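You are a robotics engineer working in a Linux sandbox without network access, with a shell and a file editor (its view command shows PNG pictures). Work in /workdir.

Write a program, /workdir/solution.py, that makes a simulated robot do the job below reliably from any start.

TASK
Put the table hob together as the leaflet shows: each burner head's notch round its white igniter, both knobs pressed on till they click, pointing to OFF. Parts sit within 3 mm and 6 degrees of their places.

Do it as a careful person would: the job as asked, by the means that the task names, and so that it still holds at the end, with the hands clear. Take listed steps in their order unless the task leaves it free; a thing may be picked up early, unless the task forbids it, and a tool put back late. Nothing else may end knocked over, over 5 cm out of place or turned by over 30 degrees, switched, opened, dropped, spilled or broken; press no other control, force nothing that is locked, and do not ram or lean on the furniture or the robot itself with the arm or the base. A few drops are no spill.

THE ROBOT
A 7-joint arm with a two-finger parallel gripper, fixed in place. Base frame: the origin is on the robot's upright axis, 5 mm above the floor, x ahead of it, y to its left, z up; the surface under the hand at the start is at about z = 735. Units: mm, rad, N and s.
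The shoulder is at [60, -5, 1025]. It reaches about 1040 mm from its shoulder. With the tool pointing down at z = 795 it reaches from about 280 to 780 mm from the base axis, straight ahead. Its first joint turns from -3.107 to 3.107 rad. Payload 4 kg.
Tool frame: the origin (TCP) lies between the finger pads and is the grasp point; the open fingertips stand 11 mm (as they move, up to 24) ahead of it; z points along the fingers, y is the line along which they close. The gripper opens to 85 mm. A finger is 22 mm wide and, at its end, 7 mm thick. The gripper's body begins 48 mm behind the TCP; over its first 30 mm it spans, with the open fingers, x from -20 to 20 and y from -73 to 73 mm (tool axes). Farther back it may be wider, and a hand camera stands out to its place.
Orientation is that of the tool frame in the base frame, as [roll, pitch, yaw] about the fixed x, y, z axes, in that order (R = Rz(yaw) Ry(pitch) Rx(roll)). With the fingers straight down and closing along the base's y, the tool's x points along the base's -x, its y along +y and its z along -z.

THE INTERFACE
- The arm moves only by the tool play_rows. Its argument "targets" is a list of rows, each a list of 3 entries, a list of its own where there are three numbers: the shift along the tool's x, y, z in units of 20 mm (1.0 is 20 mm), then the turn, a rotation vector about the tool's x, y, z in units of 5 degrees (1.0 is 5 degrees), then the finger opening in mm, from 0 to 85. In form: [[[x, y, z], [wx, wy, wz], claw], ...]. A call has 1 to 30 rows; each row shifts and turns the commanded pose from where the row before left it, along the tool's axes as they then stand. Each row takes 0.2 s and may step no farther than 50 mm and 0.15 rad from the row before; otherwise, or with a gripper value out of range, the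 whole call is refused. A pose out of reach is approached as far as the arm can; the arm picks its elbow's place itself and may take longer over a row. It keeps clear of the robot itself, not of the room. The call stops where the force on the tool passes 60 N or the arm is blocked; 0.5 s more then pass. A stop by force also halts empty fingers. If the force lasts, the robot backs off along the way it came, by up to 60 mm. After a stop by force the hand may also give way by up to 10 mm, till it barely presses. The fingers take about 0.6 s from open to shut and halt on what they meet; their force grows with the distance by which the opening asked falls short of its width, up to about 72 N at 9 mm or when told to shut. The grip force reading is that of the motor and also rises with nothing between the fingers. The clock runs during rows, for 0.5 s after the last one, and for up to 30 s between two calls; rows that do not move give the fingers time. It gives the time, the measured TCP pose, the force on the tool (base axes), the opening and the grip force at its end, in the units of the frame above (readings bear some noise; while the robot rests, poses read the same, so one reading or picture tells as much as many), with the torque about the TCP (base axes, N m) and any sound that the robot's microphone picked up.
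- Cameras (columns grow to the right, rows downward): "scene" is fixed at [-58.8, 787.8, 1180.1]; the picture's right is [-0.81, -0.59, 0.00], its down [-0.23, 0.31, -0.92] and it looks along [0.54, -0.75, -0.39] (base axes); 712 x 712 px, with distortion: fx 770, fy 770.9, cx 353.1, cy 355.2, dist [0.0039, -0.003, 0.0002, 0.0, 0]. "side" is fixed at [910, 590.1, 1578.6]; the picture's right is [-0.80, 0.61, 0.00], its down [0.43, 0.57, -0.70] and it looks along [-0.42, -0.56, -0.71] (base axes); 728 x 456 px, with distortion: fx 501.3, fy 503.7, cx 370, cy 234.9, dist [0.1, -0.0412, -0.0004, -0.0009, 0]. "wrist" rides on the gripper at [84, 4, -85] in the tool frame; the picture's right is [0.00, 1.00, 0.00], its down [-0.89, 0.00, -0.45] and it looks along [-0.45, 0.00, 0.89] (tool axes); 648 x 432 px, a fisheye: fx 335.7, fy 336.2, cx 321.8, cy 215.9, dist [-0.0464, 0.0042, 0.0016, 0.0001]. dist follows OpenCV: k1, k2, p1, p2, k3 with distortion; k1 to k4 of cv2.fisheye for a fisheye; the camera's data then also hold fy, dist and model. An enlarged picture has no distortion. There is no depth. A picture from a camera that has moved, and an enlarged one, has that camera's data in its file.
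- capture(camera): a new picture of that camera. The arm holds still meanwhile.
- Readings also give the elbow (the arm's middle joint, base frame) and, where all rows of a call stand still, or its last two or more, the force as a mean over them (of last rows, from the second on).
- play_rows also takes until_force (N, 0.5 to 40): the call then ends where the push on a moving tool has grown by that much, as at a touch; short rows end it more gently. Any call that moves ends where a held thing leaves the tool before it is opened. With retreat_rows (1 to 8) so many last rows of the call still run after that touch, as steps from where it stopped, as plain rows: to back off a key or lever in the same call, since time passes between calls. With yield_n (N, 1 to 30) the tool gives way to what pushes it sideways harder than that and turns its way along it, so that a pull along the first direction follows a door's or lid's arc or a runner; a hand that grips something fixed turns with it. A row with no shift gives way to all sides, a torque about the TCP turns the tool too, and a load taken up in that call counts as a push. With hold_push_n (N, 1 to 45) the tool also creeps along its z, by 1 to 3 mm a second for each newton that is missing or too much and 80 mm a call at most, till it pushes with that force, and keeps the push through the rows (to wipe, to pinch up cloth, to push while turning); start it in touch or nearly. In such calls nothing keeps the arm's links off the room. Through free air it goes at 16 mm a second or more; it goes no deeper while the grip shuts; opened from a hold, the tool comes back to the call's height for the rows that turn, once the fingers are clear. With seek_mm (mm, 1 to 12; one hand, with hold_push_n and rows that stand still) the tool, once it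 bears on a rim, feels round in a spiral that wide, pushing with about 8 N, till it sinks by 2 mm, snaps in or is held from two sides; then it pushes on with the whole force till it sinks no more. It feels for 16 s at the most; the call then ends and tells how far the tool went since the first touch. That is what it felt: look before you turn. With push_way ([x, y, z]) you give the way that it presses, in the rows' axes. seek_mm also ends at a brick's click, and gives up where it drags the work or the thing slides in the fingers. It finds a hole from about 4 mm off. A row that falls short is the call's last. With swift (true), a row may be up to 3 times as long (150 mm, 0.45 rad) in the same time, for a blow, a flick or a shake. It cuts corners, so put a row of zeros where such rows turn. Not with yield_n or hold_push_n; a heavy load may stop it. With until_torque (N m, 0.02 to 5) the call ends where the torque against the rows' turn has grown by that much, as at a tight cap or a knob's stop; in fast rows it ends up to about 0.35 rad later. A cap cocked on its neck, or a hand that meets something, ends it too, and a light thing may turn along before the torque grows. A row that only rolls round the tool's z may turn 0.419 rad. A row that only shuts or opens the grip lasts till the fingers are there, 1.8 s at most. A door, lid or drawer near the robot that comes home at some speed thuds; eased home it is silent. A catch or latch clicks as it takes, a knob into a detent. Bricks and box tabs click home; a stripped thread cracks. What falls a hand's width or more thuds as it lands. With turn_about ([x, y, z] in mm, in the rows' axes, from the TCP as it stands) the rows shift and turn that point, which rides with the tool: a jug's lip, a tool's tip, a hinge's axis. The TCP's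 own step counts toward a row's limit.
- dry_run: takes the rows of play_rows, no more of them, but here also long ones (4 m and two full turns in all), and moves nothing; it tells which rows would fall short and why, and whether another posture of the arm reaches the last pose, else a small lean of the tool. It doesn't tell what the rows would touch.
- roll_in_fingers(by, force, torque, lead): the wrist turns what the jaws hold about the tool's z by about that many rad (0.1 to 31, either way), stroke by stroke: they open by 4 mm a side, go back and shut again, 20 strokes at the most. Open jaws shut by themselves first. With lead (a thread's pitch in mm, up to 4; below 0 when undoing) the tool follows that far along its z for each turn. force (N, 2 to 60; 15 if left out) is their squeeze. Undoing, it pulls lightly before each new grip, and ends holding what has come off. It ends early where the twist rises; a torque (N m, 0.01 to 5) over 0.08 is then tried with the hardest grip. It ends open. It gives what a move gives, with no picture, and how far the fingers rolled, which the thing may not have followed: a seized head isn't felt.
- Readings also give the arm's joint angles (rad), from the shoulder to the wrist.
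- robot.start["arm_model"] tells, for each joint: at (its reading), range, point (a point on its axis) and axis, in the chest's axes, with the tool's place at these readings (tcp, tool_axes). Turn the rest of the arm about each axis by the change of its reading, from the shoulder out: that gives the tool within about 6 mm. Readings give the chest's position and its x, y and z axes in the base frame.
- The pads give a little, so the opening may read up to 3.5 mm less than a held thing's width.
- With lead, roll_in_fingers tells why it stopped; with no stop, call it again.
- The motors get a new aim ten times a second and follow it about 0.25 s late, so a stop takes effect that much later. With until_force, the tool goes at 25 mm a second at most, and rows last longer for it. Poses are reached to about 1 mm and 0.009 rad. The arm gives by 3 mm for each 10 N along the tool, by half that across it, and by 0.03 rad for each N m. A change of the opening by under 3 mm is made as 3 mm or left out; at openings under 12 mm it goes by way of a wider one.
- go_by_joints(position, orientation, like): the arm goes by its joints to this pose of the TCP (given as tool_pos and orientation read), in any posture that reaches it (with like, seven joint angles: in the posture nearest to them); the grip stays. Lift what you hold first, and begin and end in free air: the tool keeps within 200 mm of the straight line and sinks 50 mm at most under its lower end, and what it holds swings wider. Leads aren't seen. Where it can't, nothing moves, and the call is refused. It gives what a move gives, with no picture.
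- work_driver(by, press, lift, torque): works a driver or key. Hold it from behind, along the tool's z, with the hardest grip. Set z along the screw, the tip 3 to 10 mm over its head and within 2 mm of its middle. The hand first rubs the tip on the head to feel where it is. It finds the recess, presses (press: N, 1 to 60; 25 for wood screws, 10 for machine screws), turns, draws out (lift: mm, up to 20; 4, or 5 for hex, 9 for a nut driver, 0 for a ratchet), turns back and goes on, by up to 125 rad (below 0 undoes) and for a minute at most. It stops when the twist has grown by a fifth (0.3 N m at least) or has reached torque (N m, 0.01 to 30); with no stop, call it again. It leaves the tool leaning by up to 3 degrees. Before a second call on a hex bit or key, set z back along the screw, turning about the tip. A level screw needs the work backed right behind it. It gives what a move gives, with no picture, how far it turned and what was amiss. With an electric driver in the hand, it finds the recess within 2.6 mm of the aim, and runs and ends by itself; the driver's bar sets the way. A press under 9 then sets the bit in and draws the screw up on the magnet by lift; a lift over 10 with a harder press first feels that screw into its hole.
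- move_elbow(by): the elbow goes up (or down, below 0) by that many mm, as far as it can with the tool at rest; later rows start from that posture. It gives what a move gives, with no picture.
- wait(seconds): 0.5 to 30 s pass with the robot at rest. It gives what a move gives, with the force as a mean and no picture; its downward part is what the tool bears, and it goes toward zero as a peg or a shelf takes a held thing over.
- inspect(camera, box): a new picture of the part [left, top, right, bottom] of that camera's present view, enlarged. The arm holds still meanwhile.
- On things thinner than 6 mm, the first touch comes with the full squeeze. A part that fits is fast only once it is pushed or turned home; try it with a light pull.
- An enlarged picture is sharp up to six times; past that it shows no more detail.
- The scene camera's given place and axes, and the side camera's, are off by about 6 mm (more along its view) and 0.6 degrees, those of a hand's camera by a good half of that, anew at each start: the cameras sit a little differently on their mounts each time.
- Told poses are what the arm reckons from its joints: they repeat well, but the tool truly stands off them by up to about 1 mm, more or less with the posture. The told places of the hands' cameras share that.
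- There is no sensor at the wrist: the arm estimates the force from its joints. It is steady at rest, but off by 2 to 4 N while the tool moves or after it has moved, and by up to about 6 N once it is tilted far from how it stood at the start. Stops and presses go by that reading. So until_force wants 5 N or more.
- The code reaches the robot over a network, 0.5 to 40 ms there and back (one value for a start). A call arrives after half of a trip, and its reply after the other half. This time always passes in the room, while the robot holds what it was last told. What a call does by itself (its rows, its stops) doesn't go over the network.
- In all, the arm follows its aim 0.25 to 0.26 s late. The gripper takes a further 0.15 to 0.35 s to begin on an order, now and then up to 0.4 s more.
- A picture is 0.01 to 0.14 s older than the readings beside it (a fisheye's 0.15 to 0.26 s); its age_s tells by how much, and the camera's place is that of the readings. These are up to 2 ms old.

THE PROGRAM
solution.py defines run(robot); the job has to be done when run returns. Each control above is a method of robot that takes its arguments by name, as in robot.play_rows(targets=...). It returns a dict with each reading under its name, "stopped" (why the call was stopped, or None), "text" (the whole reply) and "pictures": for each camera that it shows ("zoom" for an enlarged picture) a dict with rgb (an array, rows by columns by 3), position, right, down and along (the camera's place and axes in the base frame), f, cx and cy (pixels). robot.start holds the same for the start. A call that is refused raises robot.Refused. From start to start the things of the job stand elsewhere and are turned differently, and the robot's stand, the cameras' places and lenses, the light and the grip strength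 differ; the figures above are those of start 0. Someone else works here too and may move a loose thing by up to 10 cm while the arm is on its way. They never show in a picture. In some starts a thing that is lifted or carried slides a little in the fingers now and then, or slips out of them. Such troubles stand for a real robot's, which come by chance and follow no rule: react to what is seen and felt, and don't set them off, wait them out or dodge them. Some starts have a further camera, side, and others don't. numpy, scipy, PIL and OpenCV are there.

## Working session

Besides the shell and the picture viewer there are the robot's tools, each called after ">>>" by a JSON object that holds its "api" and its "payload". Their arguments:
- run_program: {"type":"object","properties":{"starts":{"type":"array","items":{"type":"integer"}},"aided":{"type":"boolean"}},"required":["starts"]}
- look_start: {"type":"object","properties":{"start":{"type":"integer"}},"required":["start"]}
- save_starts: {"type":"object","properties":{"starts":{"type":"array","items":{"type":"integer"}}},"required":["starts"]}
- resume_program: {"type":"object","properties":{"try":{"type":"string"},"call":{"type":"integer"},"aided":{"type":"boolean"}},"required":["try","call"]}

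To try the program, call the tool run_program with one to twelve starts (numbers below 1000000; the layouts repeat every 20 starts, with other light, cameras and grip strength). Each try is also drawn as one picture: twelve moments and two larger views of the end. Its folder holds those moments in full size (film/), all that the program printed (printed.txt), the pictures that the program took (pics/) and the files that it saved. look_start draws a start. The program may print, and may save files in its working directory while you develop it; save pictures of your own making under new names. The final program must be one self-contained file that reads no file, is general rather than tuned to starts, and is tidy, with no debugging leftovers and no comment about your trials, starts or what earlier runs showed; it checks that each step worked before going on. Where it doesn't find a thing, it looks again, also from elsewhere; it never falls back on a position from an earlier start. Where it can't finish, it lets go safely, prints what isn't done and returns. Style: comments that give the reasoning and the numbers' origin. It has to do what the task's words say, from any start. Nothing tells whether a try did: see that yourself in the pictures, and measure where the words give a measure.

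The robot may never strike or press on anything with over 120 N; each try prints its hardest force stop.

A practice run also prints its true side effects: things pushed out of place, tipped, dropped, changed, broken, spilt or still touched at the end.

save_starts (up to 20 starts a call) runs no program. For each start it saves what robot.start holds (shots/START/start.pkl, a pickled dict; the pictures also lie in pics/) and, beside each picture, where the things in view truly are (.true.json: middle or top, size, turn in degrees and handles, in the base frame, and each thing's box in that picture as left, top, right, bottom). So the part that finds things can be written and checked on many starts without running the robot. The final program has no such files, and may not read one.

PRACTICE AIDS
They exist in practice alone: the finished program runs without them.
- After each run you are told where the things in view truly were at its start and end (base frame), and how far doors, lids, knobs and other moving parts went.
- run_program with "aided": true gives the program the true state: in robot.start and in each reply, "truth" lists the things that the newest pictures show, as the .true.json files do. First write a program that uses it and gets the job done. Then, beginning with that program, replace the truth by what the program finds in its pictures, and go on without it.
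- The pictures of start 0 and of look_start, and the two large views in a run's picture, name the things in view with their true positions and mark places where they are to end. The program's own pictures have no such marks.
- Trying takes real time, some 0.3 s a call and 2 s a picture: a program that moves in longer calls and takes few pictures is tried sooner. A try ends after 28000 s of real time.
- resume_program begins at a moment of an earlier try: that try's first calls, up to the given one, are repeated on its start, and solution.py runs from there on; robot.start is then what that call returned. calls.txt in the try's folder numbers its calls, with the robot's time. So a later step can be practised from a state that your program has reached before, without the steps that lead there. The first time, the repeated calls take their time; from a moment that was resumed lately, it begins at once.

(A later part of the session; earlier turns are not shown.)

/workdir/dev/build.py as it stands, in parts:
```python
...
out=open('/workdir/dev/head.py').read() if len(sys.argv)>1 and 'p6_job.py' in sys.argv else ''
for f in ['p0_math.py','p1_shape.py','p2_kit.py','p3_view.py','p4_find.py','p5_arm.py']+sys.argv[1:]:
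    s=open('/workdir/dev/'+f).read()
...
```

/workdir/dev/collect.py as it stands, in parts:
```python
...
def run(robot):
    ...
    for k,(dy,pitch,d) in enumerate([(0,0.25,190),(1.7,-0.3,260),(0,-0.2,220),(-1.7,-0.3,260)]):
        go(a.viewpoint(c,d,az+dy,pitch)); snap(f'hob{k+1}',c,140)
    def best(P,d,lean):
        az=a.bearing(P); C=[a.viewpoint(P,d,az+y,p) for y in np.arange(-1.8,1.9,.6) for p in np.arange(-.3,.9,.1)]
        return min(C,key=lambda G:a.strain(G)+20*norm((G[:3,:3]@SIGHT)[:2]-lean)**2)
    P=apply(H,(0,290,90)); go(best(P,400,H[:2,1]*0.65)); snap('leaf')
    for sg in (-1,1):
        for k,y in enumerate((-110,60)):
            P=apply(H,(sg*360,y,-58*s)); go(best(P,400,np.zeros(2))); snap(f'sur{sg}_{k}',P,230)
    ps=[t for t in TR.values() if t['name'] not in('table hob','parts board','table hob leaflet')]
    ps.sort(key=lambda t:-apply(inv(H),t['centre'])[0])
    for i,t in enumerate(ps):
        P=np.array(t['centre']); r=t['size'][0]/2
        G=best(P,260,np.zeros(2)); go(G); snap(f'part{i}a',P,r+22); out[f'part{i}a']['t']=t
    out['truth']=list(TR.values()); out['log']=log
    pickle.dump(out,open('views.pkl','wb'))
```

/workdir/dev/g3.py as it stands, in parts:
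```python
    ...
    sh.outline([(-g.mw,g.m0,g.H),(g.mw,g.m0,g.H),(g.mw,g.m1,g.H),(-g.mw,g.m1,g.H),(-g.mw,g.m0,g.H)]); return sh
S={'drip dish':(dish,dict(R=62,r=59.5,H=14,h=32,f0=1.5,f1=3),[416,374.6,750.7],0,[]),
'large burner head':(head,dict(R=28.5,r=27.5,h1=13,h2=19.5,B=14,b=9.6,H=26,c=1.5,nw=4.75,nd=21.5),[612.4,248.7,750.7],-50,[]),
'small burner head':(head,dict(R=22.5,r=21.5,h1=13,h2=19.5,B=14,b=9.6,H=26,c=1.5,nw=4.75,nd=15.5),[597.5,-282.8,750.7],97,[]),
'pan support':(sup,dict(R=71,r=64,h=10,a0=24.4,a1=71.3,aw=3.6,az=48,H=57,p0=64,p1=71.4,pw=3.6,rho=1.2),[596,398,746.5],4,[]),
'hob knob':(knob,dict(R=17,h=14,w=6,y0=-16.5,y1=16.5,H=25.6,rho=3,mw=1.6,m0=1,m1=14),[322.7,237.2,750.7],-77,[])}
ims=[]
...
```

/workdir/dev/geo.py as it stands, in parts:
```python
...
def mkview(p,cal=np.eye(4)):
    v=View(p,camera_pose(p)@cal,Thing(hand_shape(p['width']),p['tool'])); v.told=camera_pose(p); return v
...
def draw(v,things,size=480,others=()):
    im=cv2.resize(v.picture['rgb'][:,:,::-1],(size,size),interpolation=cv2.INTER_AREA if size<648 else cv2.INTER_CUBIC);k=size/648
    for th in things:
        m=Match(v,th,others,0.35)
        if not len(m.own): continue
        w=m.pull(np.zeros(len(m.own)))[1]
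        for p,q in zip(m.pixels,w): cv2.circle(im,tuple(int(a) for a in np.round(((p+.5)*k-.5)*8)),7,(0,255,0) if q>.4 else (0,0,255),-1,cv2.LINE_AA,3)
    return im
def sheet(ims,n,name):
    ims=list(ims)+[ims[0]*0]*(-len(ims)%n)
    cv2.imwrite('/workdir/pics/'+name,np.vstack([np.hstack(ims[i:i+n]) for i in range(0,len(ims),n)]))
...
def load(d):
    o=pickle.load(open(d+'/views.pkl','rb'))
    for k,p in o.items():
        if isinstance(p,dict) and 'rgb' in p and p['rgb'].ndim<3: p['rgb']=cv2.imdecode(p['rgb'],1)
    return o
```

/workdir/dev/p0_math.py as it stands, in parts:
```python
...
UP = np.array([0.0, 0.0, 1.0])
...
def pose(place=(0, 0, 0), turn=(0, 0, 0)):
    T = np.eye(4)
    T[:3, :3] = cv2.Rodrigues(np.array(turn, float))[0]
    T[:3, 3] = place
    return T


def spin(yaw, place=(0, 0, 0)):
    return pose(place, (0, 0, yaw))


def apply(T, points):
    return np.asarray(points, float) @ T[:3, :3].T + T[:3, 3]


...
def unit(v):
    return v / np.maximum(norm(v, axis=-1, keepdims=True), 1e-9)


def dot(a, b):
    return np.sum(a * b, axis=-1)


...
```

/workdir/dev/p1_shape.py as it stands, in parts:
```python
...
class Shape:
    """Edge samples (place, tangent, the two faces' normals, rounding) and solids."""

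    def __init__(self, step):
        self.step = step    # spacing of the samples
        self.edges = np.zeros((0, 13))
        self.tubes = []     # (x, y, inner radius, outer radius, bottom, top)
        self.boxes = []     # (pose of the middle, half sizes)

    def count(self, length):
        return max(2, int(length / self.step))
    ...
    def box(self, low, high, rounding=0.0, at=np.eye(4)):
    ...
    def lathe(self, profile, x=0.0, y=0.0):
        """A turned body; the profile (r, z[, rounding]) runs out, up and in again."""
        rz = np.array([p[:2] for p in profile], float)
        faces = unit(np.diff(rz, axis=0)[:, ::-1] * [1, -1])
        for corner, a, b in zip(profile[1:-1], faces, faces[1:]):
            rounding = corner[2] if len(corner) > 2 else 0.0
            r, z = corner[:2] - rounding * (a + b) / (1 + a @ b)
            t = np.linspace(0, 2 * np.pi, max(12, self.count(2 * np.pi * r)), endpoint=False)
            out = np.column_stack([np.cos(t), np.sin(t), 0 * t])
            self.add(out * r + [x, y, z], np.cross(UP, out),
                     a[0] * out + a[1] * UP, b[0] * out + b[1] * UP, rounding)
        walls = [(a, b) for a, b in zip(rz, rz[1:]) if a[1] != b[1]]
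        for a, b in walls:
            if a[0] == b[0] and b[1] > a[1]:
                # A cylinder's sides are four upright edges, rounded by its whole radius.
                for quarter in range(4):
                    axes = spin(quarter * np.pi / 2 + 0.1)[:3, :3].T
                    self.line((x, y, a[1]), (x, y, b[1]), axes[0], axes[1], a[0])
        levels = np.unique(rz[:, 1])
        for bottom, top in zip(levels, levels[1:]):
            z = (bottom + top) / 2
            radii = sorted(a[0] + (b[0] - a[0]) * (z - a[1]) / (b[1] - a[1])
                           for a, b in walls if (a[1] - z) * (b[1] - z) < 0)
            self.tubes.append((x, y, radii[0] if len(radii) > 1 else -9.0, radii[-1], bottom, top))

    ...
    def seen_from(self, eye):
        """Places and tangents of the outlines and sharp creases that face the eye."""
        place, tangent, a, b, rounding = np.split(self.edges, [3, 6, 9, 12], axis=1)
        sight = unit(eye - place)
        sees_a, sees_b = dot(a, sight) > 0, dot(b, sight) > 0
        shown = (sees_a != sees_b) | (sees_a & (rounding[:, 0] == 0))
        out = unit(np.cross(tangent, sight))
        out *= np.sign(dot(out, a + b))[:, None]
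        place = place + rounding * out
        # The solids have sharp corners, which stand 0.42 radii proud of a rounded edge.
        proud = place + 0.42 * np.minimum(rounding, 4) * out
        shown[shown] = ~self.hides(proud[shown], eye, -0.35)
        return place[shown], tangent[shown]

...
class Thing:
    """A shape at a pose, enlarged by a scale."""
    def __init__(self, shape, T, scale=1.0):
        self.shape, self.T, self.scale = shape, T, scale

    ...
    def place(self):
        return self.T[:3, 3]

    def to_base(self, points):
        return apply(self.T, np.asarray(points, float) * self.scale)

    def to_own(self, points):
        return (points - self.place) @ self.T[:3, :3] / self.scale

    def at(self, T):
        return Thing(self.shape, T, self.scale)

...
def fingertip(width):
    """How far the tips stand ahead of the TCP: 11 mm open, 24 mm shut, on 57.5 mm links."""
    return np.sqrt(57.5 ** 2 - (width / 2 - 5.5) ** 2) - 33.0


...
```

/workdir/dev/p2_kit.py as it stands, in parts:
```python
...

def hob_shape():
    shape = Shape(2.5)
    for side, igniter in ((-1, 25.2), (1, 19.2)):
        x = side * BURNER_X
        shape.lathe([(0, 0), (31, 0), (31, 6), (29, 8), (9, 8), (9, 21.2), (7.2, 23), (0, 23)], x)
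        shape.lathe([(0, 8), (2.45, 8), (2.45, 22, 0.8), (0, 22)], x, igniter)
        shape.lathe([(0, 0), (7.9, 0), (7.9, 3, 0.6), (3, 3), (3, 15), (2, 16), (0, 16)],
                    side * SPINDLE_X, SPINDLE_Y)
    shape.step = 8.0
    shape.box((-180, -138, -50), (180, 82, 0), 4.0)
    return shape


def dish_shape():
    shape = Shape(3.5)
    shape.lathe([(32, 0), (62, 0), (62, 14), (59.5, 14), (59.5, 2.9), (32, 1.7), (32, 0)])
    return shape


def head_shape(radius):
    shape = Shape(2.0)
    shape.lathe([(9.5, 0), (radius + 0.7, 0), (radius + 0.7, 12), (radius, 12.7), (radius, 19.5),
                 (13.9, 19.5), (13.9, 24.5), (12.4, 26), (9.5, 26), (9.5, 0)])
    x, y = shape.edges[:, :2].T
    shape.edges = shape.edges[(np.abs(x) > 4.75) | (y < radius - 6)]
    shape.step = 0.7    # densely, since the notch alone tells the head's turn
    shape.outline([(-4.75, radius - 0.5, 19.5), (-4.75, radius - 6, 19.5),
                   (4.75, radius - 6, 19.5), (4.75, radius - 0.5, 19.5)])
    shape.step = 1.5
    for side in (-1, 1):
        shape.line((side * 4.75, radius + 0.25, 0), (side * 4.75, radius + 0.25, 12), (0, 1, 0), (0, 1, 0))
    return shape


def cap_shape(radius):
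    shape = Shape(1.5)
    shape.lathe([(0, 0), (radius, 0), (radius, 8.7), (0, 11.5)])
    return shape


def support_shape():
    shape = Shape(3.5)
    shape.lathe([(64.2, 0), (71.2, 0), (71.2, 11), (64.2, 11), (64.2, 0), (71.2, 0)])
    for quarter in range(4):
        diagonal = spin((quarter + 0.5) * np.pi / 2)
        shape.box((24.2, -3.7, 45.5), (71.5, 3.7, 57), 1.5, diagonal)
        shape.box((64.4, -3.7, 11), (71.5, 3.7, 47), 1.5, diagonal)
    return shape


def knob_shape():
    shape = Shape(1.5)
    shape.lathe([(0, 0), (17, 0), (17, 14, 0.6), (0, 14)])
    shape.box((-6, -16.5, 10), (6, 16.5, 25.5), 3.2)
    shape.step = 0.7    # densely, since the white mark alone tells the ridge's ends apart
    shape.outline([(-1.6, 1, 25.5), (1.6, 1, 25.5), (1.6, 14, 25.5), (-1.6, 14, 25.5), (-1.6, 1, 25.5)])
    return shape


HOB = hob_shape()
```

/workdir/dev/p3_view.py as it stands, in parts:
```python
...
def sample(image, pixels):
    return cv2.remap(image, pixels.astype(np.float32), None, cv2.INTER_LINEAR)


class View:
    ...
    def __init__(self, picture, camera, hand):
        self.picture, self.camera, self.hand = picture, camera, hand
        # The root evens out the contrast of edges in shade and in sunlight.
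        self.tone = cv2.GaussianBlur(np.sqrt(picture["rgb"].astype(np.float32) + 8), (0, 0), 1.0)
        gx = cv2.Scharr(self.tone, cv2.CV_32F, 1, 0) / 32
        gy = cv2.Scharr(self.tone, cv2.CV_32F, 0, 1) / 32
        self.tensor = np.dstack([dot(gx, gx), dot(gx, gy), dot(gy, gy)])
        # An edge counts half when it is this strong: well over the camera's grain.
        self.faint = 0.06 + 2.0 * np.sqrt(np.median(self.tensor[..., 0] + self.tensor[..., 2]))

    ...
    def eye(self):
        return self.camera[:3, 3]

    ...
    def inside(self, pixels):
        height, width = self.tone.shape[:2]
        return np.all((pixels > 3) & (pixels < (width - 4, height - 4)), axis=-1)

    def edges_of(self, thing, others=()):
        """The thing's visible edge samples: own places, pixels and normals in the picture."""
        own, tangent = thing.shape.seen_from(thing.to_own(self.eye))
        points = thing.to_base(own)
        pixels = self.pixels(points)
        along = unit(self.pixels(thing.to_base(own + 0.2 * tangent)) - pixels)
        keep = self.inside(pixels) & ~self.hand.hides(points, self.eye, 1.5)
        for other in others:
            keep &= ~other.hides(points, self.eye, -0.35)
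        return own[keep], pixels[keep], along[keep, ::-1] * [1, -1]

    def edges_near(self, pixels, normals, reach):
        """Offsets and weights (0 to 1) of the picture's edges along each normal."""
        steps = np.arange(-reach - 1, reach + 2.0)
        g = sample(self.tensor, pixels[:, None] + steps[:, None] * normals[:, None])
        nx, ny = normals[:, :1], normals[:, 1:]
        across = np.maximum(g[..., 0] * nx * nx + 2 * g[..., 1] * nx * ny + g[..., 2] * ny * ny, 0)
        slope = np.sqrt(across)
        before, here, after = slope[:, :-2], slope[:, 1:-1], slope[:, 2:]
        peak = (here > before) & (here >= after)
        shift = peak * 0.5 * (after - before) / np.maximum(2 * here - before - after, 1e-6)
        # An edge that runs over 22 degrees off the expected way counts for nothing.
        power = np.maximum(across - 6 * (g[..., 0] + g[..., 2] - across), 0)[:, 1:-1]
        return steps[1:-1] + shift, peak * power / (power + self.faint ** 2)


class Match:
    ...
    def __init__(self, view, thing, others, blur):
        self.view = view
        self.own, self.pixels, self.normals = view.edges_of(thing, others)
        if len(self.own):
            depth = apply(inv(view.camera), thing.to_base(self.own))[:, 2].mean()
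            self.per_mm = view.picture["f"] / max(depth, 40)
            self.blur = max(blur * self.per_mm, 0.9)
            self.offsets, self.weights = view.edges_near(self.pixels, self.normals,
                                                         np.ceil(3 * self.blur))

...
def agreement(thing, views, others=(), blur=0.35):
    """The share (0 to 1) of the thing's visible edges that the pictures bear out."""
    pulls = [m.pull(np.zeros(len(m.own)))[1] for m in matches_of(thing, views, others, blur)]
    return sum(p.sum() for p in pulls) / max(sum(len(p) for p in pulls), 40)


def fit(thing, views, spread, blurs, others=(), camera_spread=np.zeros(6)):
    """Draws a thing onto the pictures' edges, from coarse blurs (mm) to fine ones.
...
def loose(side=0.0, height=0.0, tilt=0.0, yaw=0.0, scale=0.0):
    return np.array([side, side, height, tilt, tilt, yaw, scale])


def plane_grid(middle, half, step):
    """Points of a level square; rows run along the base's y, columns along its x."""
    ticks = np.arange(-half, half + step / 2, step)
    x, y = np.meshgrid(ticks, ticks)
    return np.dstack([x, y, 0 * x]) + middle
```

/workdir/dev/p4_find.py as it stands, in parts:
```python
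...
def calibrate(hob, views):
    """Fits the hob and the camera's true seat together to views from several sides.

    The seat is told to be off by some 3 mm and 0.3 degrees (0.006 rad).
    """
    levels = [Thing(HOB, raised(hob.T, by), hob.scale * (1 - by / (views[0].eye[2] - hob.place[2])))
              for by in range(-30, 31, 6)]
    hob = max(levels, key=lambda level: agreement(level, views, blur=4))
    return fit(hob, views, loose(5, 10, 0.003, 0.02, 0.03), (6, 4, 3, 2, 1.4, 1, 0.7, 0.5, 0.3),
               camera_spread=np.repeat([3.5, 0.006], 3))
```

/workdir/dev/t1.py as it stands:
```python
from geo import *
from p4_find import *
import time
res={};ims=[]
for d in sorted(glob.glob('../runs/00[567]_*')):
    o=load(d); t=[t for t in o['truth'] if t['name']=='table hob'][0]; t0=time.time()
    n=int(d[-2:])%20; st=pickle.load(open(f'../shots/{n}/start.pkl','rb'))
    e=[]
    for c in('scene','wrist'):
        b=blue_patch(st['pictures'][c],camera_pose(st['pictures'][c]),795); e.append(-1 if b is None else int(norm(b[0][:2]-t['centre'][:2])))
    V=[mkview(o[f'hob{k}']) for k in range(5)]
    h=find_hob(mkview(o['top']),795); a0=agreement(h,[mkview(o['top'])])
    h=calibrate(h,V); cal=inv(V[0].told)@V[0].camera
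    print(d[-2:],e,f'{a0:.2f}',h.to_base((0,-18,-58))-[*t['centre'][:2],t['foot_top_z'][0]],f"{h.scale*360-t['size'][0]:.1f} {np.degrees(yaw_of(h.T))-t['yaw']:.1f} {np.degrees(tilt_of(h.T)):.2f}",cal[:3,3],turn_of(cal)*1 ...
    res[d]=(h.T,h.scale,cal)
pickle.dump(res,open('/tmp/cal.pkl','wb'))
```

View /workdir/pics/o.jpg

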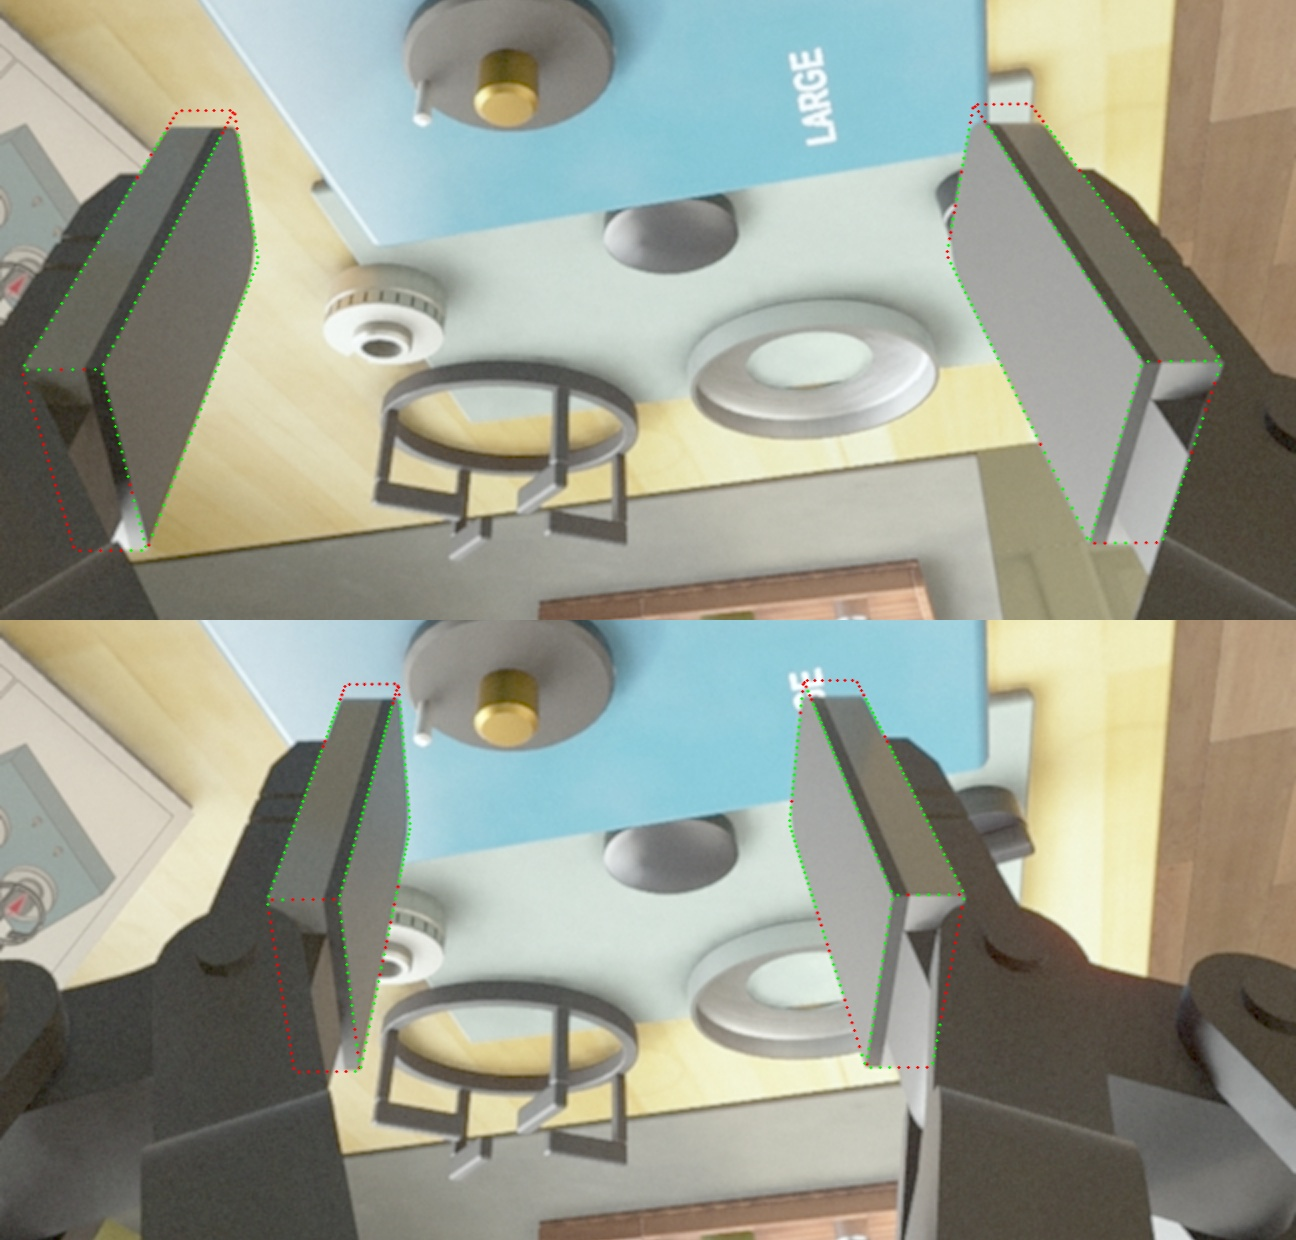

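```bash
cd /workdir/dev
python3 - <<'E'
import re
s=open('p1_shape.py').read()
s=s.replace("""        self.boxes = []     # (pose of the middle, half sizes)
""","""        self.boxes = []     # (pose of the middle, half sizes)
        self.rings = []     # (radius, height) of the round edges
""")
s=s.replace("""        faces = unit(np.diff(rz, axis=0)[:, ::-1] * [1, -1])
""","""        faces = unit(np.diff(rz, axis=0)[:, ::-1] * [1, -1])
        self.rings.extend(rz[1:-1])
""")
open('p1_shape.py','w').write(s)
s=open('p2_kit.py').read()
s=s.replace("def hob_shape():","def hob_shape(with_body):")
s=s.replace("""    shape.step = 8.0
    shape.box((-180, -138, -50), (180, 82, 0), 4.0)
""","""    if with_body:
        shape.step = 8.0
        shape.box((-179, -137.5, -50), (179, 82, 0), 5.0)
""")
s=s.replace("HOB = hob_shape()","""HOB = hob_shape(True)
FITTINGS = hob_shape(False)     # for fine fits: the body's rounded edges show too vaguely""")
s=s.replace("(2.45, 22, 0.8), (0, 22)","(2.45, 21.7, 0.8), (0, 21.7)")
open('p2_kit.py','w').write(s)
s=open('p4_find.py').read()
s=s.replace("""    return fit(hob, views, loose(5, 10, 0.003, 0.02, 0.03), (6, 4, 3, 2, 1.4, 1, 0.7, 0.5, 0.3),
               camera_spread=np.repeat([3.5, 0.006], 3))
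""","""    for shape, blurs in ((HOB, (6, 4, 3, 2, 1.4)), (FITTINGS, (1.4, 1, 0.7, 0.5, 0.3, 0.2))):
        hob = fit(Thing(shape, hob.T, hob.scale), views, loose(5, 10, 0.003, 0.02, 0.03), blurs,
                  camera_spread=np.repeat([3.5, 0.006], 3))
    return Thing(HOB, hob.T, hob.scale)


def ring_scores(view, grid, radius):
    \"\"\"For each point of a level 1 mm grid: how well (up to 1) a circle round it shows.\"\"\"
    pixels = view.pixels(grid)
    flat = sample(view.tone, pixels)
    gx, gy = (cv2.Scharr(flat, cv2.CV_32F, i, 1 - i) / 32 for i in (1, 0))
    xx, xy, yy = dot(gx, gx), dot(gx, gy), dot(gy, gy)
    weight = view.inside(pixels) / (xx + yy + 4 * view.faint ** 2)
    # Directions enter by their double angle, so that light-on-dark equals dark-on-light.
    x, y, _ = np.moveaxis(plane_grid((0, 0, 0), int(radius) + 3, 1.0), -1, 0)
    ring = np.exp(-0.5 * ((np.hypot(x, y) - radius) / 0.8) ** 2)
    angle = 2 * np.arctan2(y, x)
    return sum(cv2.filter2D(field * weight, -1, ring * wave / ring.sum(), borderType=cv2.BORDER_CONSTANT)
               for field, wave in ((xx - yy, np.cos(angle)), (2 * xy, np.sin(angle))))


def turned_to_fit(thing, views, others):
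    \"\"\"The thing, turned about its axis to where its notch, mark or arms show best.\"\"\"
    turns = [thing.at(thing.T @ spin(yaw)) for yaw in np.arange(0, thing.shape.period, 0.06)]
    return max(turns, key=lambda turn: agreement(turn, views, others, 0.6), default=thing)


def settle(thing, views, others):
    \"\"\"Fits a part that lies within some 3 mm of a guess, turned any way, maybe leaning.\"\"\"
    thing = fit(thing, views, loose(3, 2, 0.05), (2, 1.2, 0.7), others)
    thing = turned_to_fit(thing, views, others)
    return fit(thing, views, loose(3, 3, 0.1, 0.05 * bool(thing.shape.period)), (1.2, 0.8, 0.5, 0.3), others)


def candidates(view, shape, scale, middle, half, others, count):
    \"\"\"The likeliest poses of a part that stands about level with middle and near it.\"\"\"
    grid = plane_grid(middle, half, 1.0)
    score = sum(ring_scores(view, grid + UP * z * scale, r * scale) for r, z in shape.rings)
    peaks = np.argwhere(score == cv2.dilate(score, np.ones((25, 25))))
    peaks = sorted(map(tuple, peaks), key=lambda peak: -score[peak])[:count]
    return [settle(Thing(shape, pose(grid[peak]), scale), [view], others) for peak in peaks]
""")
open('p4_find.py','w').write(s)
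s=open('p1_shape.py').read()
s=s.replace("""    def __init__(self, step):
        self.step = step    # spacing of the samples
""","""    def __init__(self, step, period=0.0):
        self.step = step    # spacing of the samples
        self.period = period    # the turn after which it looks the same; 0 if it is round
""")
open('p1_shape.py','w').write(s)
s=open('p2_kit.py').read()
s=s.replace("""def head_shape(radius):
    shape = Shape(2.0)""","""def head_shape(radius):
    shape = Shape(2.0, 2 * np.pi)""").replace("""def support_shape():
    shape = Shape(3.5)""","""def support_shape():
    shape = Shape(3.5, np.pi / 2)""").replace("""def knob_shape():
    shape = Shape(1.5)""","""def knob_shape():
    shape = Shape(1.5, 2 * np.pi)""")
open('p2_kit.py','w').write(s)
E
python3 t1.py; nproc
cat > t4.py <<'E'
from geo import *
from p4_find import *
import time,sys
from multiprocessing import Pool
cv2.setNumThreads(1)
K={'drip dish':dish_shape(),'large burner head':head_shape(27.5),'small burner head':head_shape(21.5),'large burner cap':cap_shape(29),'small burner cap':cap_shape(23),'pan support':support_shape(),'hob knob':knob_shape()}
C=pickle.load(open('/tmp/cal.pkl','rb'))
def one(d):
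    o=load(d); T,s,cal=C[d]; hob=Thing(HOB,T,s); out=[];t0=time.time()
    for sg in(-1,1):
        for k,y in enumerate((-110,60)):
            v=mkview(o[f'sur{sg}_{k}'],cal)
            for n,sh in K.items():
                for c in candidates(v,sh,s,apply(T,(sg*360,y,-54*s)),230,[hob],4):
                    near=min((t for t in o['truth'] if t['name'] in K),key=lambda t:norm(c.place[:2]-t['centre'][:2]))
                    out.append((d,f'sur{sg}_{k}',n,c.T,agreement(c,[v],[hob]),near['name'],norm(c.place[:2]-near['centre'][:2]),tuple(near['centre']),len(v.edges_of(c,[hob])[0])/len(sh.seen_from(c.to_own(v.eye))[0])))
    print(d,time.time()-t0)
    return out
if __name__=='__main__':
    with Pool(4) as p: R=sum(p.map(one,list(C)),[])
    pickle.dump(R,open('/tmp/cand.pkl','wb'))
E
OMP_NUM_THREADS=1 OPENBLAS_NUM_THREADS=1 python3 t4.py | tail -3
```

```text
24 [24, 10] 0.56 [-0.51 -0.95 -1.53] 2.0 0.5 0.19 [ 0.17 -1.76  6.29] [-5.99  7.73 -2.37] [0.62 0.7  0.51 0.58 0.64] 1.0s
12 [32, 15] 0.57 [-0.44  0.59  0.47] -2.7 0.4 0.08 [ 2.13  1.91 -1.48] [ 3.72  3.59 -7.82] [0.55 0.61 0.6  0.38 0.64] 1.0s
20 [62, 16] 0.59 [ 0.32 -0.58  0.44] -0.5 -0.4 0.05 [3.2  0.38 3.11] [ 1.31 -2.2  -1.96] [0.59 0.64 0.7  0.68 0.69] 1.0s
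21 [47, 14] 0.58 [-0.61 -0.58  1.02] -0.9 0.8 0.17 [ 2.57 -1.74 -1.17] [-2.01  4.36 -6.44] [0.6  0.67 0.62 0.33 0.56] 0.9s
22 [23, 12] 0.61 [-0.86 -0.26 -0.6 ] -3.1 0.5 0.09 [-0.07 -2.96 11.8 ] [ 4.35  3.79 -3.61] [0.59 0.68 0.68 0.54 0.68] 0.9s
23 [13, 13] 0.62 [ 1.02 -0.18 -1.54] -1.3 -0.4 0.03 [-0.68 -5.11  9.46] [-2.71  4.8   1.65] [0.67 0.69 0.68 0.67 0.71] 0.9s
25 [31, 13] 0.58 [-0.36  0.4   1.02] -0.8 0.6 0.12 [-1.09 -4.22  4.94] [-1.33 -1.03 -9.52] [0.61 0.68 0.68 0.61 0.7 ] 0.9s
26 [17, -1] 0.65 [-0.53 -0.43  1.5 ] -1.6 -0.8 0.17 [ 1.78 -1.96 -0.8 ] [ 1.31 -7.55  8.12] [0.7  0.58 0.59 0.54 0.54] 0.9s
27 [5, 10] 0.61 [ 0.06  0.23 -0.59] -0.6 -0.0 0.21 [-0.34 -5.06 -2.36] [ 2.09  2.06 -2.75] [0.64 0.59 0.6  0.63 0.62] 0.9s
28 [135, 14] 0.62 [0.69 0.08 0.49] 0.4 -0.0 0.12 [-0.14  0.39  0.21] [ 3.68 -3.19 -1.25] [0.66 0.61 0.7  0.64 0.63] 0.9s
29 [7, 12] 0.63 [ 0.74 -0.27  0.05] 1.7 -0.2 0.11 [ 1.94 -0.75  3.2 ] [7.31 4.73 8.78] [0.65 0.67 0.68 0.57 0.7 ] 0.9s
30 [24, 16] 0.63 [-0.37 -0.02  1.19] -1.1 0.5 0.03 [ 0.53 -0.26 -0.19] [6.75 1.67 5.78] [0.64 0.68 0.66 0.68 0.74] 0.9s
31 [55, 10] 0.63 [-0.54 -0.68  1.11] -1.4 -0.4 0.09 [-2.39  3.88  8.2 ] [ 1.39 -0.62 -6.76] [0.63 0.68 0.37 0.63 0.6 ] 0.9s
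13 [14, 13] 0.58 [-0.31 -0.49  0.02] -1.0 -0.6 0.03 [-1.87  0.59 -1.51] [-1.42 -4.8   0.03] [0.65 0.64 0.67 0.68 0.7 ] 0.9s
18 [35, 13] 0.67 [-0.3  -0.18 -0.24] -1.5 0.3 0.09 [ 0.23 -3.37  3.34] [ 0.42 -5.63 -5.08] [0.66 0.72 0.67 0.64 0.65] 0.9s
34 [41, 12] 0.62 [ 0.37 -0.1  -0.27] -0.5 -0.1 0.09 [-0.08 -2.58 -3.59] [ 0.34 -0.94  5.61] [0.64 0.66 0.62 0.67 0.64] 0.9s
35 [45, 55] 0.59 [ 0.2  -1.76  1.12] -0.4 -0.1 0.17 [ 3.53 -1.27  5.37] [ 3.61 -6.44  5.33] [0.58 0.56 0.62 0.63 0.44] 0.9s
36 [66, 8] 0.59 [ 0.79 -0.76  0.26] 1.0 -0.3 0.22 [-0.25  0.55 -2.28] [-3.11  6.55  5.58] [0.66 0.65 0.65 0.64 0.32] 0.9s
37 [35, 13] 0.58 [-0.43  0.07  0.9 ] -1.6 -0.1 0.05 [-3.44 -1.    6.16] [4.24 2.34 5.23] [0.58 0.65 0.66 0.54 0.61] 1.0s
39 [20, 11] 0.61 [-0.37 -0.8  -0.32] -1.0 -0.7 0.08 [-1.27 -6.17  4.18] [ 2.47 -4.01  3.24] [0.7  0.66 0.71 0.71 0.75] 1.0s
2
../runs/007_start13 40.74933743476868
../runs/007_start37 19.98012113571167
../runs/007_start39 18.686582326889038
```

```bash
cd /workdir/dev; cat > t5.py <<'E'
from geo import *
R=pickle.load(open('/tmp/cand.pkl','rb'))
from collections import defaultdict
for n in sorted({r[2] for r in R}):
    best=defaultdict(float); fp=defaultdict(list)
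    for r in R:
        if r[2]!=n or r[8]<.6: continue
        if r[5]==n and r[6]<6: best[r[0],r[7]]=max(best[r[0],r[7]],r[4])
        else: fp[r[5] if r[6]<12 else 'none'].append(r[4])
    print(n,len(best),np.sort(list(best.values()))[[0,1,2,3,5,10,-1]])
    for k,v in fp.items(): print('      ',k,np.sort(v)[::-1][:5])
E
python3 t5.py
```

```text
drip dish 40 [0.58 0.6  0.61 0.61 0.64 0.67 0.84]
       none [0.38 0.34 0.34 0.31 0.3 ]
       pan support [0.44 0.43 0.38 0.38 0.37]
       large burner cap [0.14 0.13 0.13 0.13 0.12]
       hob knob [0.08]
       large burner head [0.13 0.11 0.1  0.09]
hob knob 39 [0.54 0.61 0.64 0.67 0.68 0.73 0.87]
       none [0.62 0.4  0.4  0.39 0.36]
       large burner cap [0.29 0.28 0.23 0.22 0.22]
       large burner head [0.35 0.34 0.33 0.33 0.31]
       small burner head [0.47 0.43 0.43 0.42 0.41]
       small burner cap [0.37 0.33 0.31 0.3  0.29]
       drip dish [0.23 0.14]
large burner cap 20 [0.76 0.78 0.79 0.8  0.81 0.83 0.91]
       drip dish [0.79 0.75 0.75 0.74 0.72]
       large burner head [0.84 0.78 0.78 0.75 0.75]
       none [0.53 0.39 0.34 0.33 0.33]
       small burner cap [0.41 0.39 0.38 0.38 0.37]
       small burner head [0.35 0.32 0.31 0.31 0.31]
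       hob knob [0.32 0.27 0.24 0.22 0.21]
large burner head 20 [0.54 0.55 0.55 0.57 0.58 0.59 0.68]
       large burner cap [0.48 0.46 0.45 0.45 0.45]
       drip dish [0.38 0.38 0.38 0.38 0.37]
       none [0.24 0.24 0.23 0.23 0.22]
       small burner head [0.36 0.35 0.35 0.35 0.34]
       small burner cap [0.29 0.28 0.27 0.27 0.26]
       hob knob [0.2  0.19 0.19 0.19 0.18]
       large burner head [0.18]
pan support 38 [0.34 0.47 0.48 0.49 0.51 0.64 0.77]
       drip dish [0.4  0.4  0.39 0.38 0.38]
       none [0.29 0.26 0.24 0.23 0.23]
       pan support [0.39 0.32 0.31 0.31 0.3 ]
small burner cap 20 [0.66 0.73 0.74 0.75 0.77 0.79 0.88]
       none [0.72 0.48 0.45 0.44 0.44]
       drip dish [0.4  0.39 0.38 0.37 0.36]
       hob knob [0.44 0.41 0.41 0.37 0.37]
       large burner head [0.5  0.44 0.41 0.38 0.38]
       large burner cap [0.37 0.36 0.36 0.36 0.36]
       small burner head [0.8  0.75 0.73 0.72 0.7 ]
small burner head 19 [0.52 0.55 0.55 0.55 0.57 0.59 0.64]
       large burner head [0.33 0.32 0.32 0.32 0.31]
       none [0.27 0.27 0.25 0.24 0.24]
       hob knob [0.32 0.3  0.29 0.29 0.28]
       small burner cap [0.39 0.38 0.38 0.36 0.36]
       large burner cap [0.21 0.19 0.19 0.18 0.18]
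       drip dish [0.21 0.21 0.21 0.18 0.18]
       small burner head [0.58 0.26]
```

```bash
cd /workdir/dev; cat > t6.py <<'E'
from t4 import *
R=pickle.load(open('/tmp/cand.pkl','rb'))
ims=[]
def crop(d,vn,n,T,txt):
    o=load(d); H,s,cal=C[d]; v=mkview(o[vn],cal); th=Thing(K[n],T,s); im=draw(v,[th],1296,[Thing(HOB,H,s)]); c=(v.pixels(th.to_base((0,0,10)))*2).astype(int); r=320 if n in('pan support','drip dish') else 160
    im=cv2.copyMakeBorder(im,r,r,r,r,cv2.BORDER_CONSTANT)[c[1]:c[1]+2*r,c[0]:c[0]+2*r]; im=cv2.resize(im,(400,400),interpolation=cv2.INTER_AREA)
    cv2.putText(im,d[-2:]+' '+n+' '+txt,(3,15),0,.5,(255,0,255),1); ims.append(im)
for d in C:
    o=load(d)
    for t in o['truth']:
        if t['name'] not in K: continue
        rs=[r for r in R if r[0]==d and r[2]==t['name'] and norm(r[3][:2,3]-t['centre'][:2])<30 and r[8]>.6]
        b=max(rs,key=lambda r:r[4])
        if b[6]>6 or b[4]<.52: crop(d,b[1],b[2],b[3],f"{b[4]:.2f} {b[6]:.1f} t{t['tilt']}")
for r in R:
    if r[6]>12 and r[4]>.5 and r[8]>.6: crop(r[0],r[1],r[2],r[3],f'FP {r[4]:.2f}')
sheet(ims,4,'o.jpg')
E
python3 t6.py
```

```text
(no output)
```

View /workdir/pics/o.jpg

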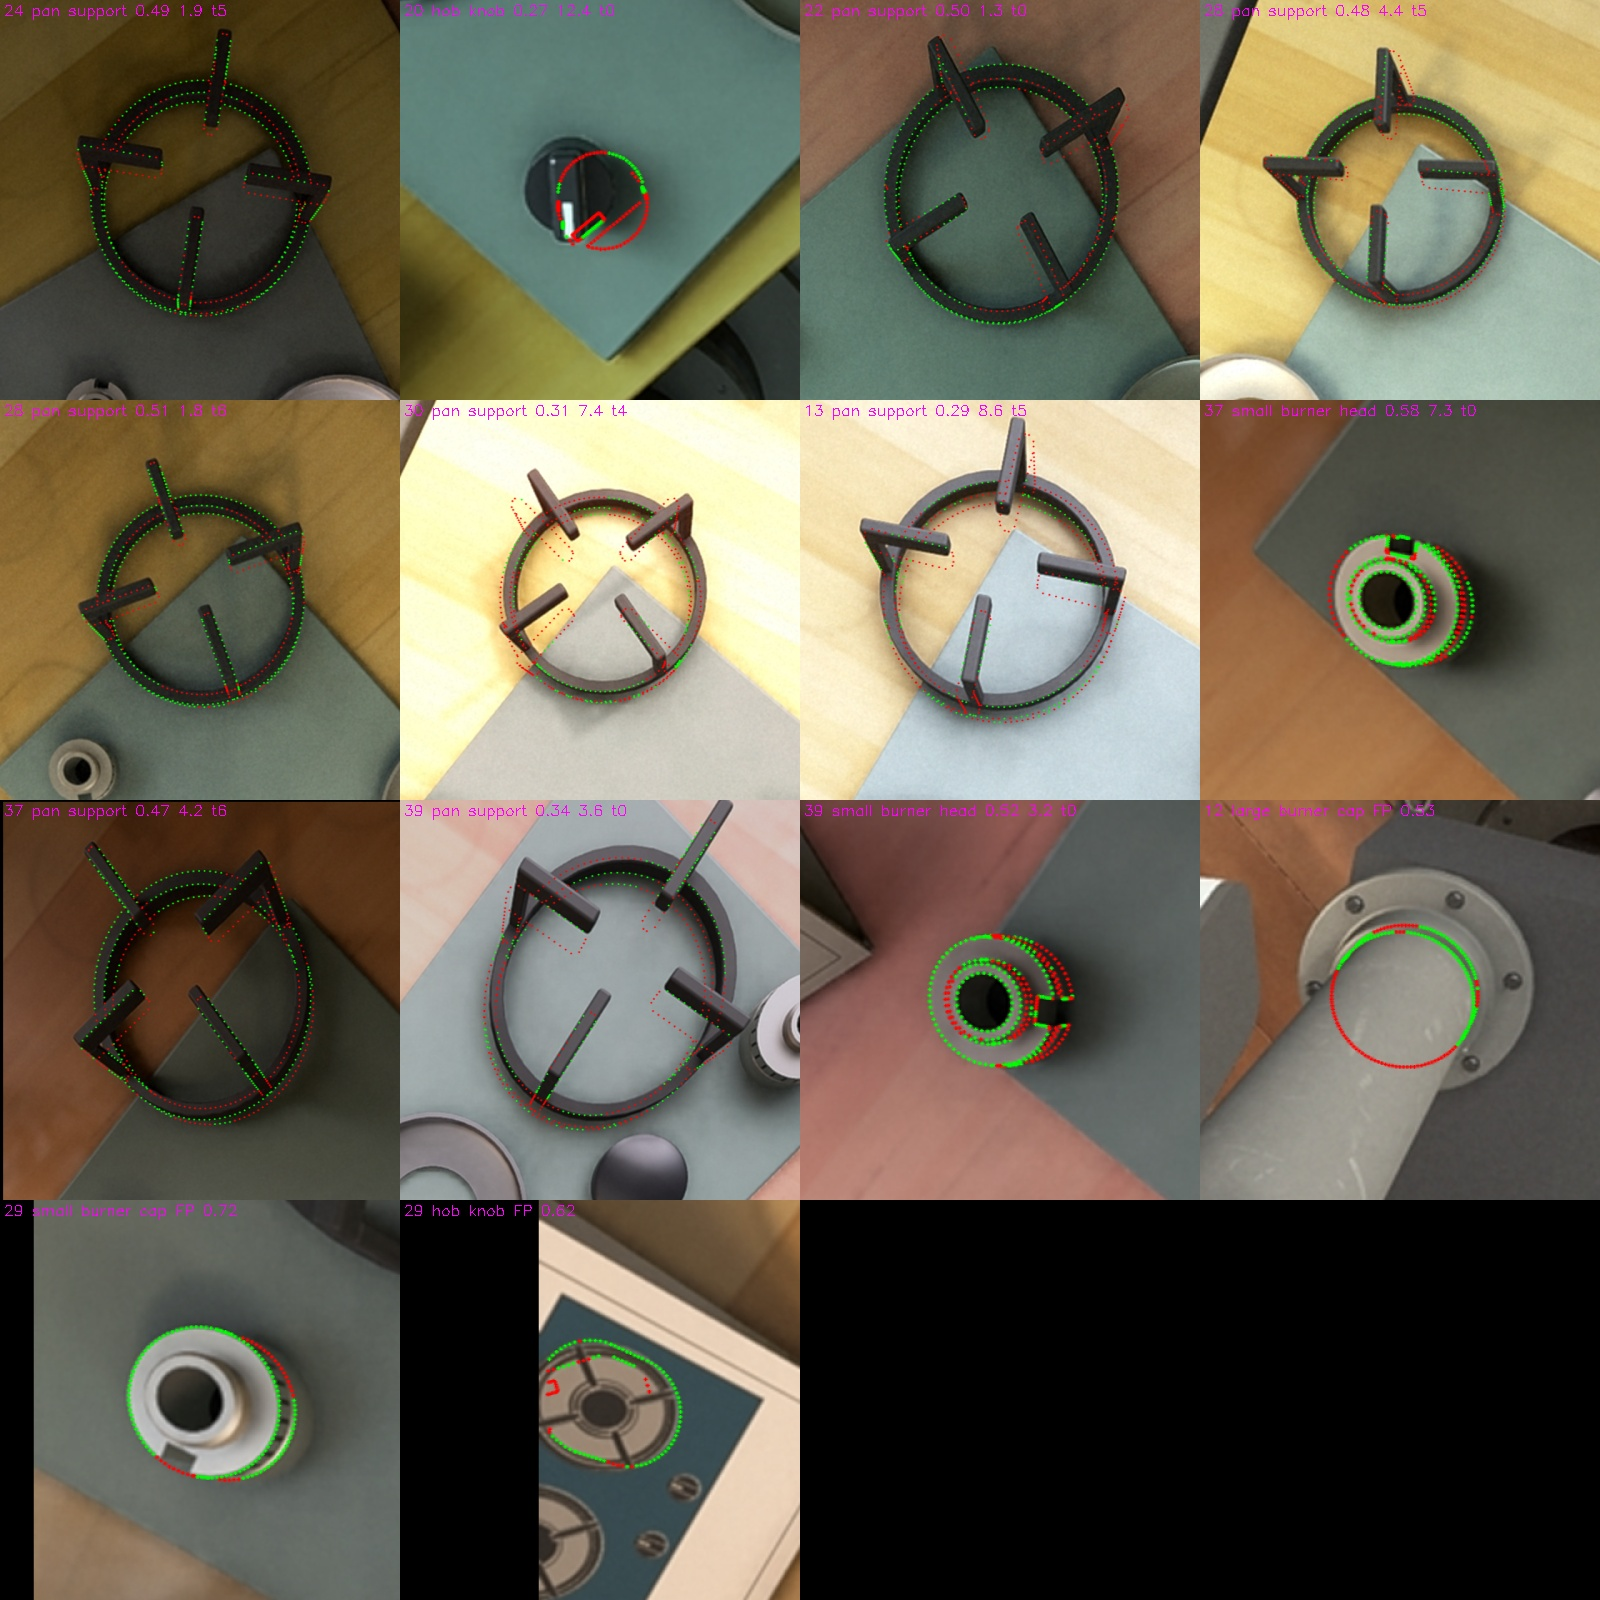

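```bash
cd /workdir/dev; python3 - <<'E'
s=open('p1_shape.py').read()
s=s.replace("""    def __init__(self, step, period=0.0):""","""    def __init__(self, step, period=0.0, black=False):""")
s=s.replace("""        self.edges = np.zeros((0, 13))
""","""        self.black = black      # darker than whatever lies behind it
        self.edges = np.zeros((0, 13))
""")
s=s.replace('''        """Places and tangents of the outlines and sharp creases that face the eye."""''','''        """The outlines and sharp creases that face the eye: places, outward ways, is outline."""''')
s=s.replace("return place[shown], tangent[shown]","return place[shown], out[shown], (sees_a != sees_b)[shown]")
s=s.replace("out *= np.sign(dot(out, a + b))[:, None]","out[dot(out, a + b) < 0] *= -1")
open('p1_shape.py','w').write(s)
s=open('p2_kit.py').read()
s=s.replace("""    shape = Shape(1.5)
    shape.lathe([(0, 0), (radius, 0)""","""    shape = Shape(1.5, black=True)
    shape.lathe([(0, 0), (radius, 0)""")
s=s.replace("Shape(3.5, np.pi / 2)","Shape(3.5, np.pi / 2, black=True)").replace("Shape(1.5, 2 * np.pi)","Shape(1.5, 2 * np.pi, black=True)")
s=s.replace("(71.2, 11), (64.2, 11)","(71.2, 11, 0.1), (64.2, 11, 0.1)")
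open('p2_kit.py','w').write(s)
s=open('p3_view.py').read()
s=s.replace("np.dstack([dot(gx, gx), dot(gx, gy), dot(gy, gy)])","np.dstack([dot(gx, gx), dot(gx, gy), dot(gy, gy), self.tone.mean(2)])")
s=s.replace('''        """The thing's visible edge samples: own places, pixels and normals in the picture."""
        own, tangent = thing.shape.seen_from(thing.to_own(self.eye))
        points = thing.to_base(own)
        pixels = self.pixels(points)
        along = unit(self.pixels(thing.to_base(own + 0.2 * tangent)) - pixels)
''','''        """The thing's visible edge samples: own places, pixels, outward normals, is outline."""
        own, out, outline = thing.shape.seen_from(thing.to_own(self.eye))
        points = thing.to_base(own)
        pixels = self.pixels(points)
        tangent = np.cross(unit(points - self.eye), out @ thing.T[:3, :3].T)
        along = unit(self.pixels(points + 0.2 * tangent) - pixels)
''')
s=s.replace("return own[keep], pixels[keep], along[keep, ::-1] * [1, -1]","return own[keep], pixels[keep], along[keep, ::-1] * [1, -1], outline[keep]")
s=s.replace("def edges_near(self, pixels, normals, reach):","def edges_near(self, pixels, normals, dark_inside, reach):")
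s=s.replace("""        return steps[1:-1] + shift, peak * power / (power + self.faint ** 2)
""","""        # Only a glint can make a black thing lighter than its ground.
        reverse = dark_inside[:, None] & (g[:, 2:, 3] < g[:, :-2, 3])
        return steps[1:-1] + shift, peak * (1 - 0.75 * reverse) * power / (power + self.faint ** 2)
""")
s=s.replace("self.own, self.pixels, self.normals = view.edges_of(thing, others)","self.own, self.pixels, self.normals, outline = view.edges_of(thing, others)")
s=s.replace("""            self.offsets, self.weights = view.edges_near(self.pixels, self.normals,
                                                         np.ceil(3 * self.blur))""","""            self.offsets, self.weights = view.edges_near(
                self.pixels, self.normals, outline & thing.shape.black, np.ceil(3 * self.blur))""")
open('p3_view.py','w').write(s)
s=open('p4_find.py').read()
i=s.index('def settle(')
s=s[:i]+'''def best_of(things, views, others, blur=0.35):
    return max(things, key=lambda thing: agreement(thing, views, others, blur))


def turned_to_fit(thing, views, others):
    """The thing, turned about its axis to where its notch, mark or arms show best."""
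    yaws = np.arange(0, thing.shape.period + 0.01, 0.08)
    return best_of([thing.at(thing.T @ spin(yaw)) for yaw in yaws], views, others, 0.7)


def settle(thing, views, others):
    """Fits a part that lies within some 3 mm of a guess, turned any way, maybe leaning."""
    thing = fit(thing, views, loose(2, 1), (1.5, 0.8), others)
    thing = turned_to_fit(thing, views, others)
    spread = loose(3, 3, 0.1, 0.05 * bool(thing.shape.period))
    return fit(thing, views, spread, (2, 1.5, 1.1, 0.8, 0.5, 0.3), others)


def candidates(view, shape, scale, middle, half, others, count):
    """The likeliest poses of a part that stands about level with middle and near it."""
    grid = plane_grid(middle, half, 1.0)
    score = sum(ring_scores(view, grid + UP * z * scale, r * scale) for r, z in shape.rings)
    peaks = score == cv2.dilate(score, np.ones((7, 7)))
    guesses = [Thing(shape, pose(place), scale) for place in grid[peaks][np.argsort(-score[peaks])[:40]]]
    guesses.sort(key=lambda guess: -agreement(guess, [view], others, 1.2))
    return [settle(guess, [view], others) for guess in guesses[:count]]
'''
i=s.index('def turned_to_fit('); j=s.index('def best_of(')
s=s[:i]+s[j:]
open('p4_find.py','w').write(s)
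E
sed -i 's/Pool(4)/Pool(2)/' t4.py; export OMP_NUM_THREADS=1 OPENBLAS_NUM_THREADS=1; python3 t4.py | tail -1; python3 t5.py; python3 t6.py
```

```text
../runs/007_start39 20.218072414398193
drip dish 40 [0.6  0.6  0.61 0.61 0.65 0.68 0.85]
       none [0.38 0.34 0.34 0.34 0.3 ]
       pan support [0.45 0.41 0.39 0.39 0.37]
hob knob 40 [0.41 0.55 0.56 0.64 0.65 0.67 0.81]
       none [0.38 0.37 0.36 0.34 0.33]
       small burner head [0.3  0.3  0.26 0.26 0.25]
       small burner cap [0.31 0.3  0.29 0.29 0.28]
       hob knob [0.48 0.42 0.32 0.31 0.27]
       large burner head [0.32 0.27 0.24 0.23 0.22]
       large burner cap [0.26 0.26 0.25 0.24 0.22]
large burner cap 20 [0.63 0.73 0.75 0.76 0.77 0.81 0.91]
       large burner cap [0.51 0.5  0.37]
       drip dish [0.68 0.65 0.64 0.61 0.61]
       large burner head [0.44 0.42 0.4  0.4  0.4 ]
       none [0.47 0.39 0.37 0.35 0.34]
       small burner cap [0.41 0.4  0.37 0.36 0.35]
large burner head 20 [0.54 0.55 0.57 0.57 0.58 0.59 0.72]
       large burner cap [0.5  0.49 0.48 0.48 0.48]
       drip dish [0.44 0.41 0.4  0.4  0.39]
       none [0.36 0.31 0.26 0.25 0.24]
       small burner head [0.37 0.36 0.35 0.35 0.34]
       small burner cap [0.3  0.29 0.28 0.28 0.27]
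       hob knob [0.18 0.17 0.17 0.16]
pan support 40 [0.4  0.43 0.62 0.63 0.63 0.67 0.83]
       drip dish [0.29 0.29 0.29 0.28 0.28]
       pan support [0.38 0.38 0.38 0.36 0.35]
       none [0.27 0.26 0.24 0.24 0.24]
small burner cap 20 [0.64 0.67 0.72 0.73 0.75 0.77 0.91]
       none [0.44 0.42 0.42 0.39 0.38]
       large burner cap [0.37 0.36 0.35 0.35 0.34]
       drip dish [0.36 0.36 0.36 0.33 0.32]
       hob knob [0.43 0.41 0.41 0.38 0.37]
       small burner head [0.45 0.41 0.4  0.38 0.38]
       small burner cap [0.51 0.5  0.4  0.39 0.35]
       large burner head [0.35 0.33 0.31 0.3  0.29]
small burner head 20 [0.5  0.55 0.55 0.55 0.57 0.59 0.69]
       large burner head [0.35 0.34 0.33 0.33 0.33]
       none [0.29 0.28 0.27 0.26 0.26]
       hob knob [0.3  0.3  0.3  0.29 0.29]
       small burner cap [0.41 0.4  0.4  0.38 0.37]
       drip dish [0.24 0.22 0.18]
       small burner head [0.27]
```

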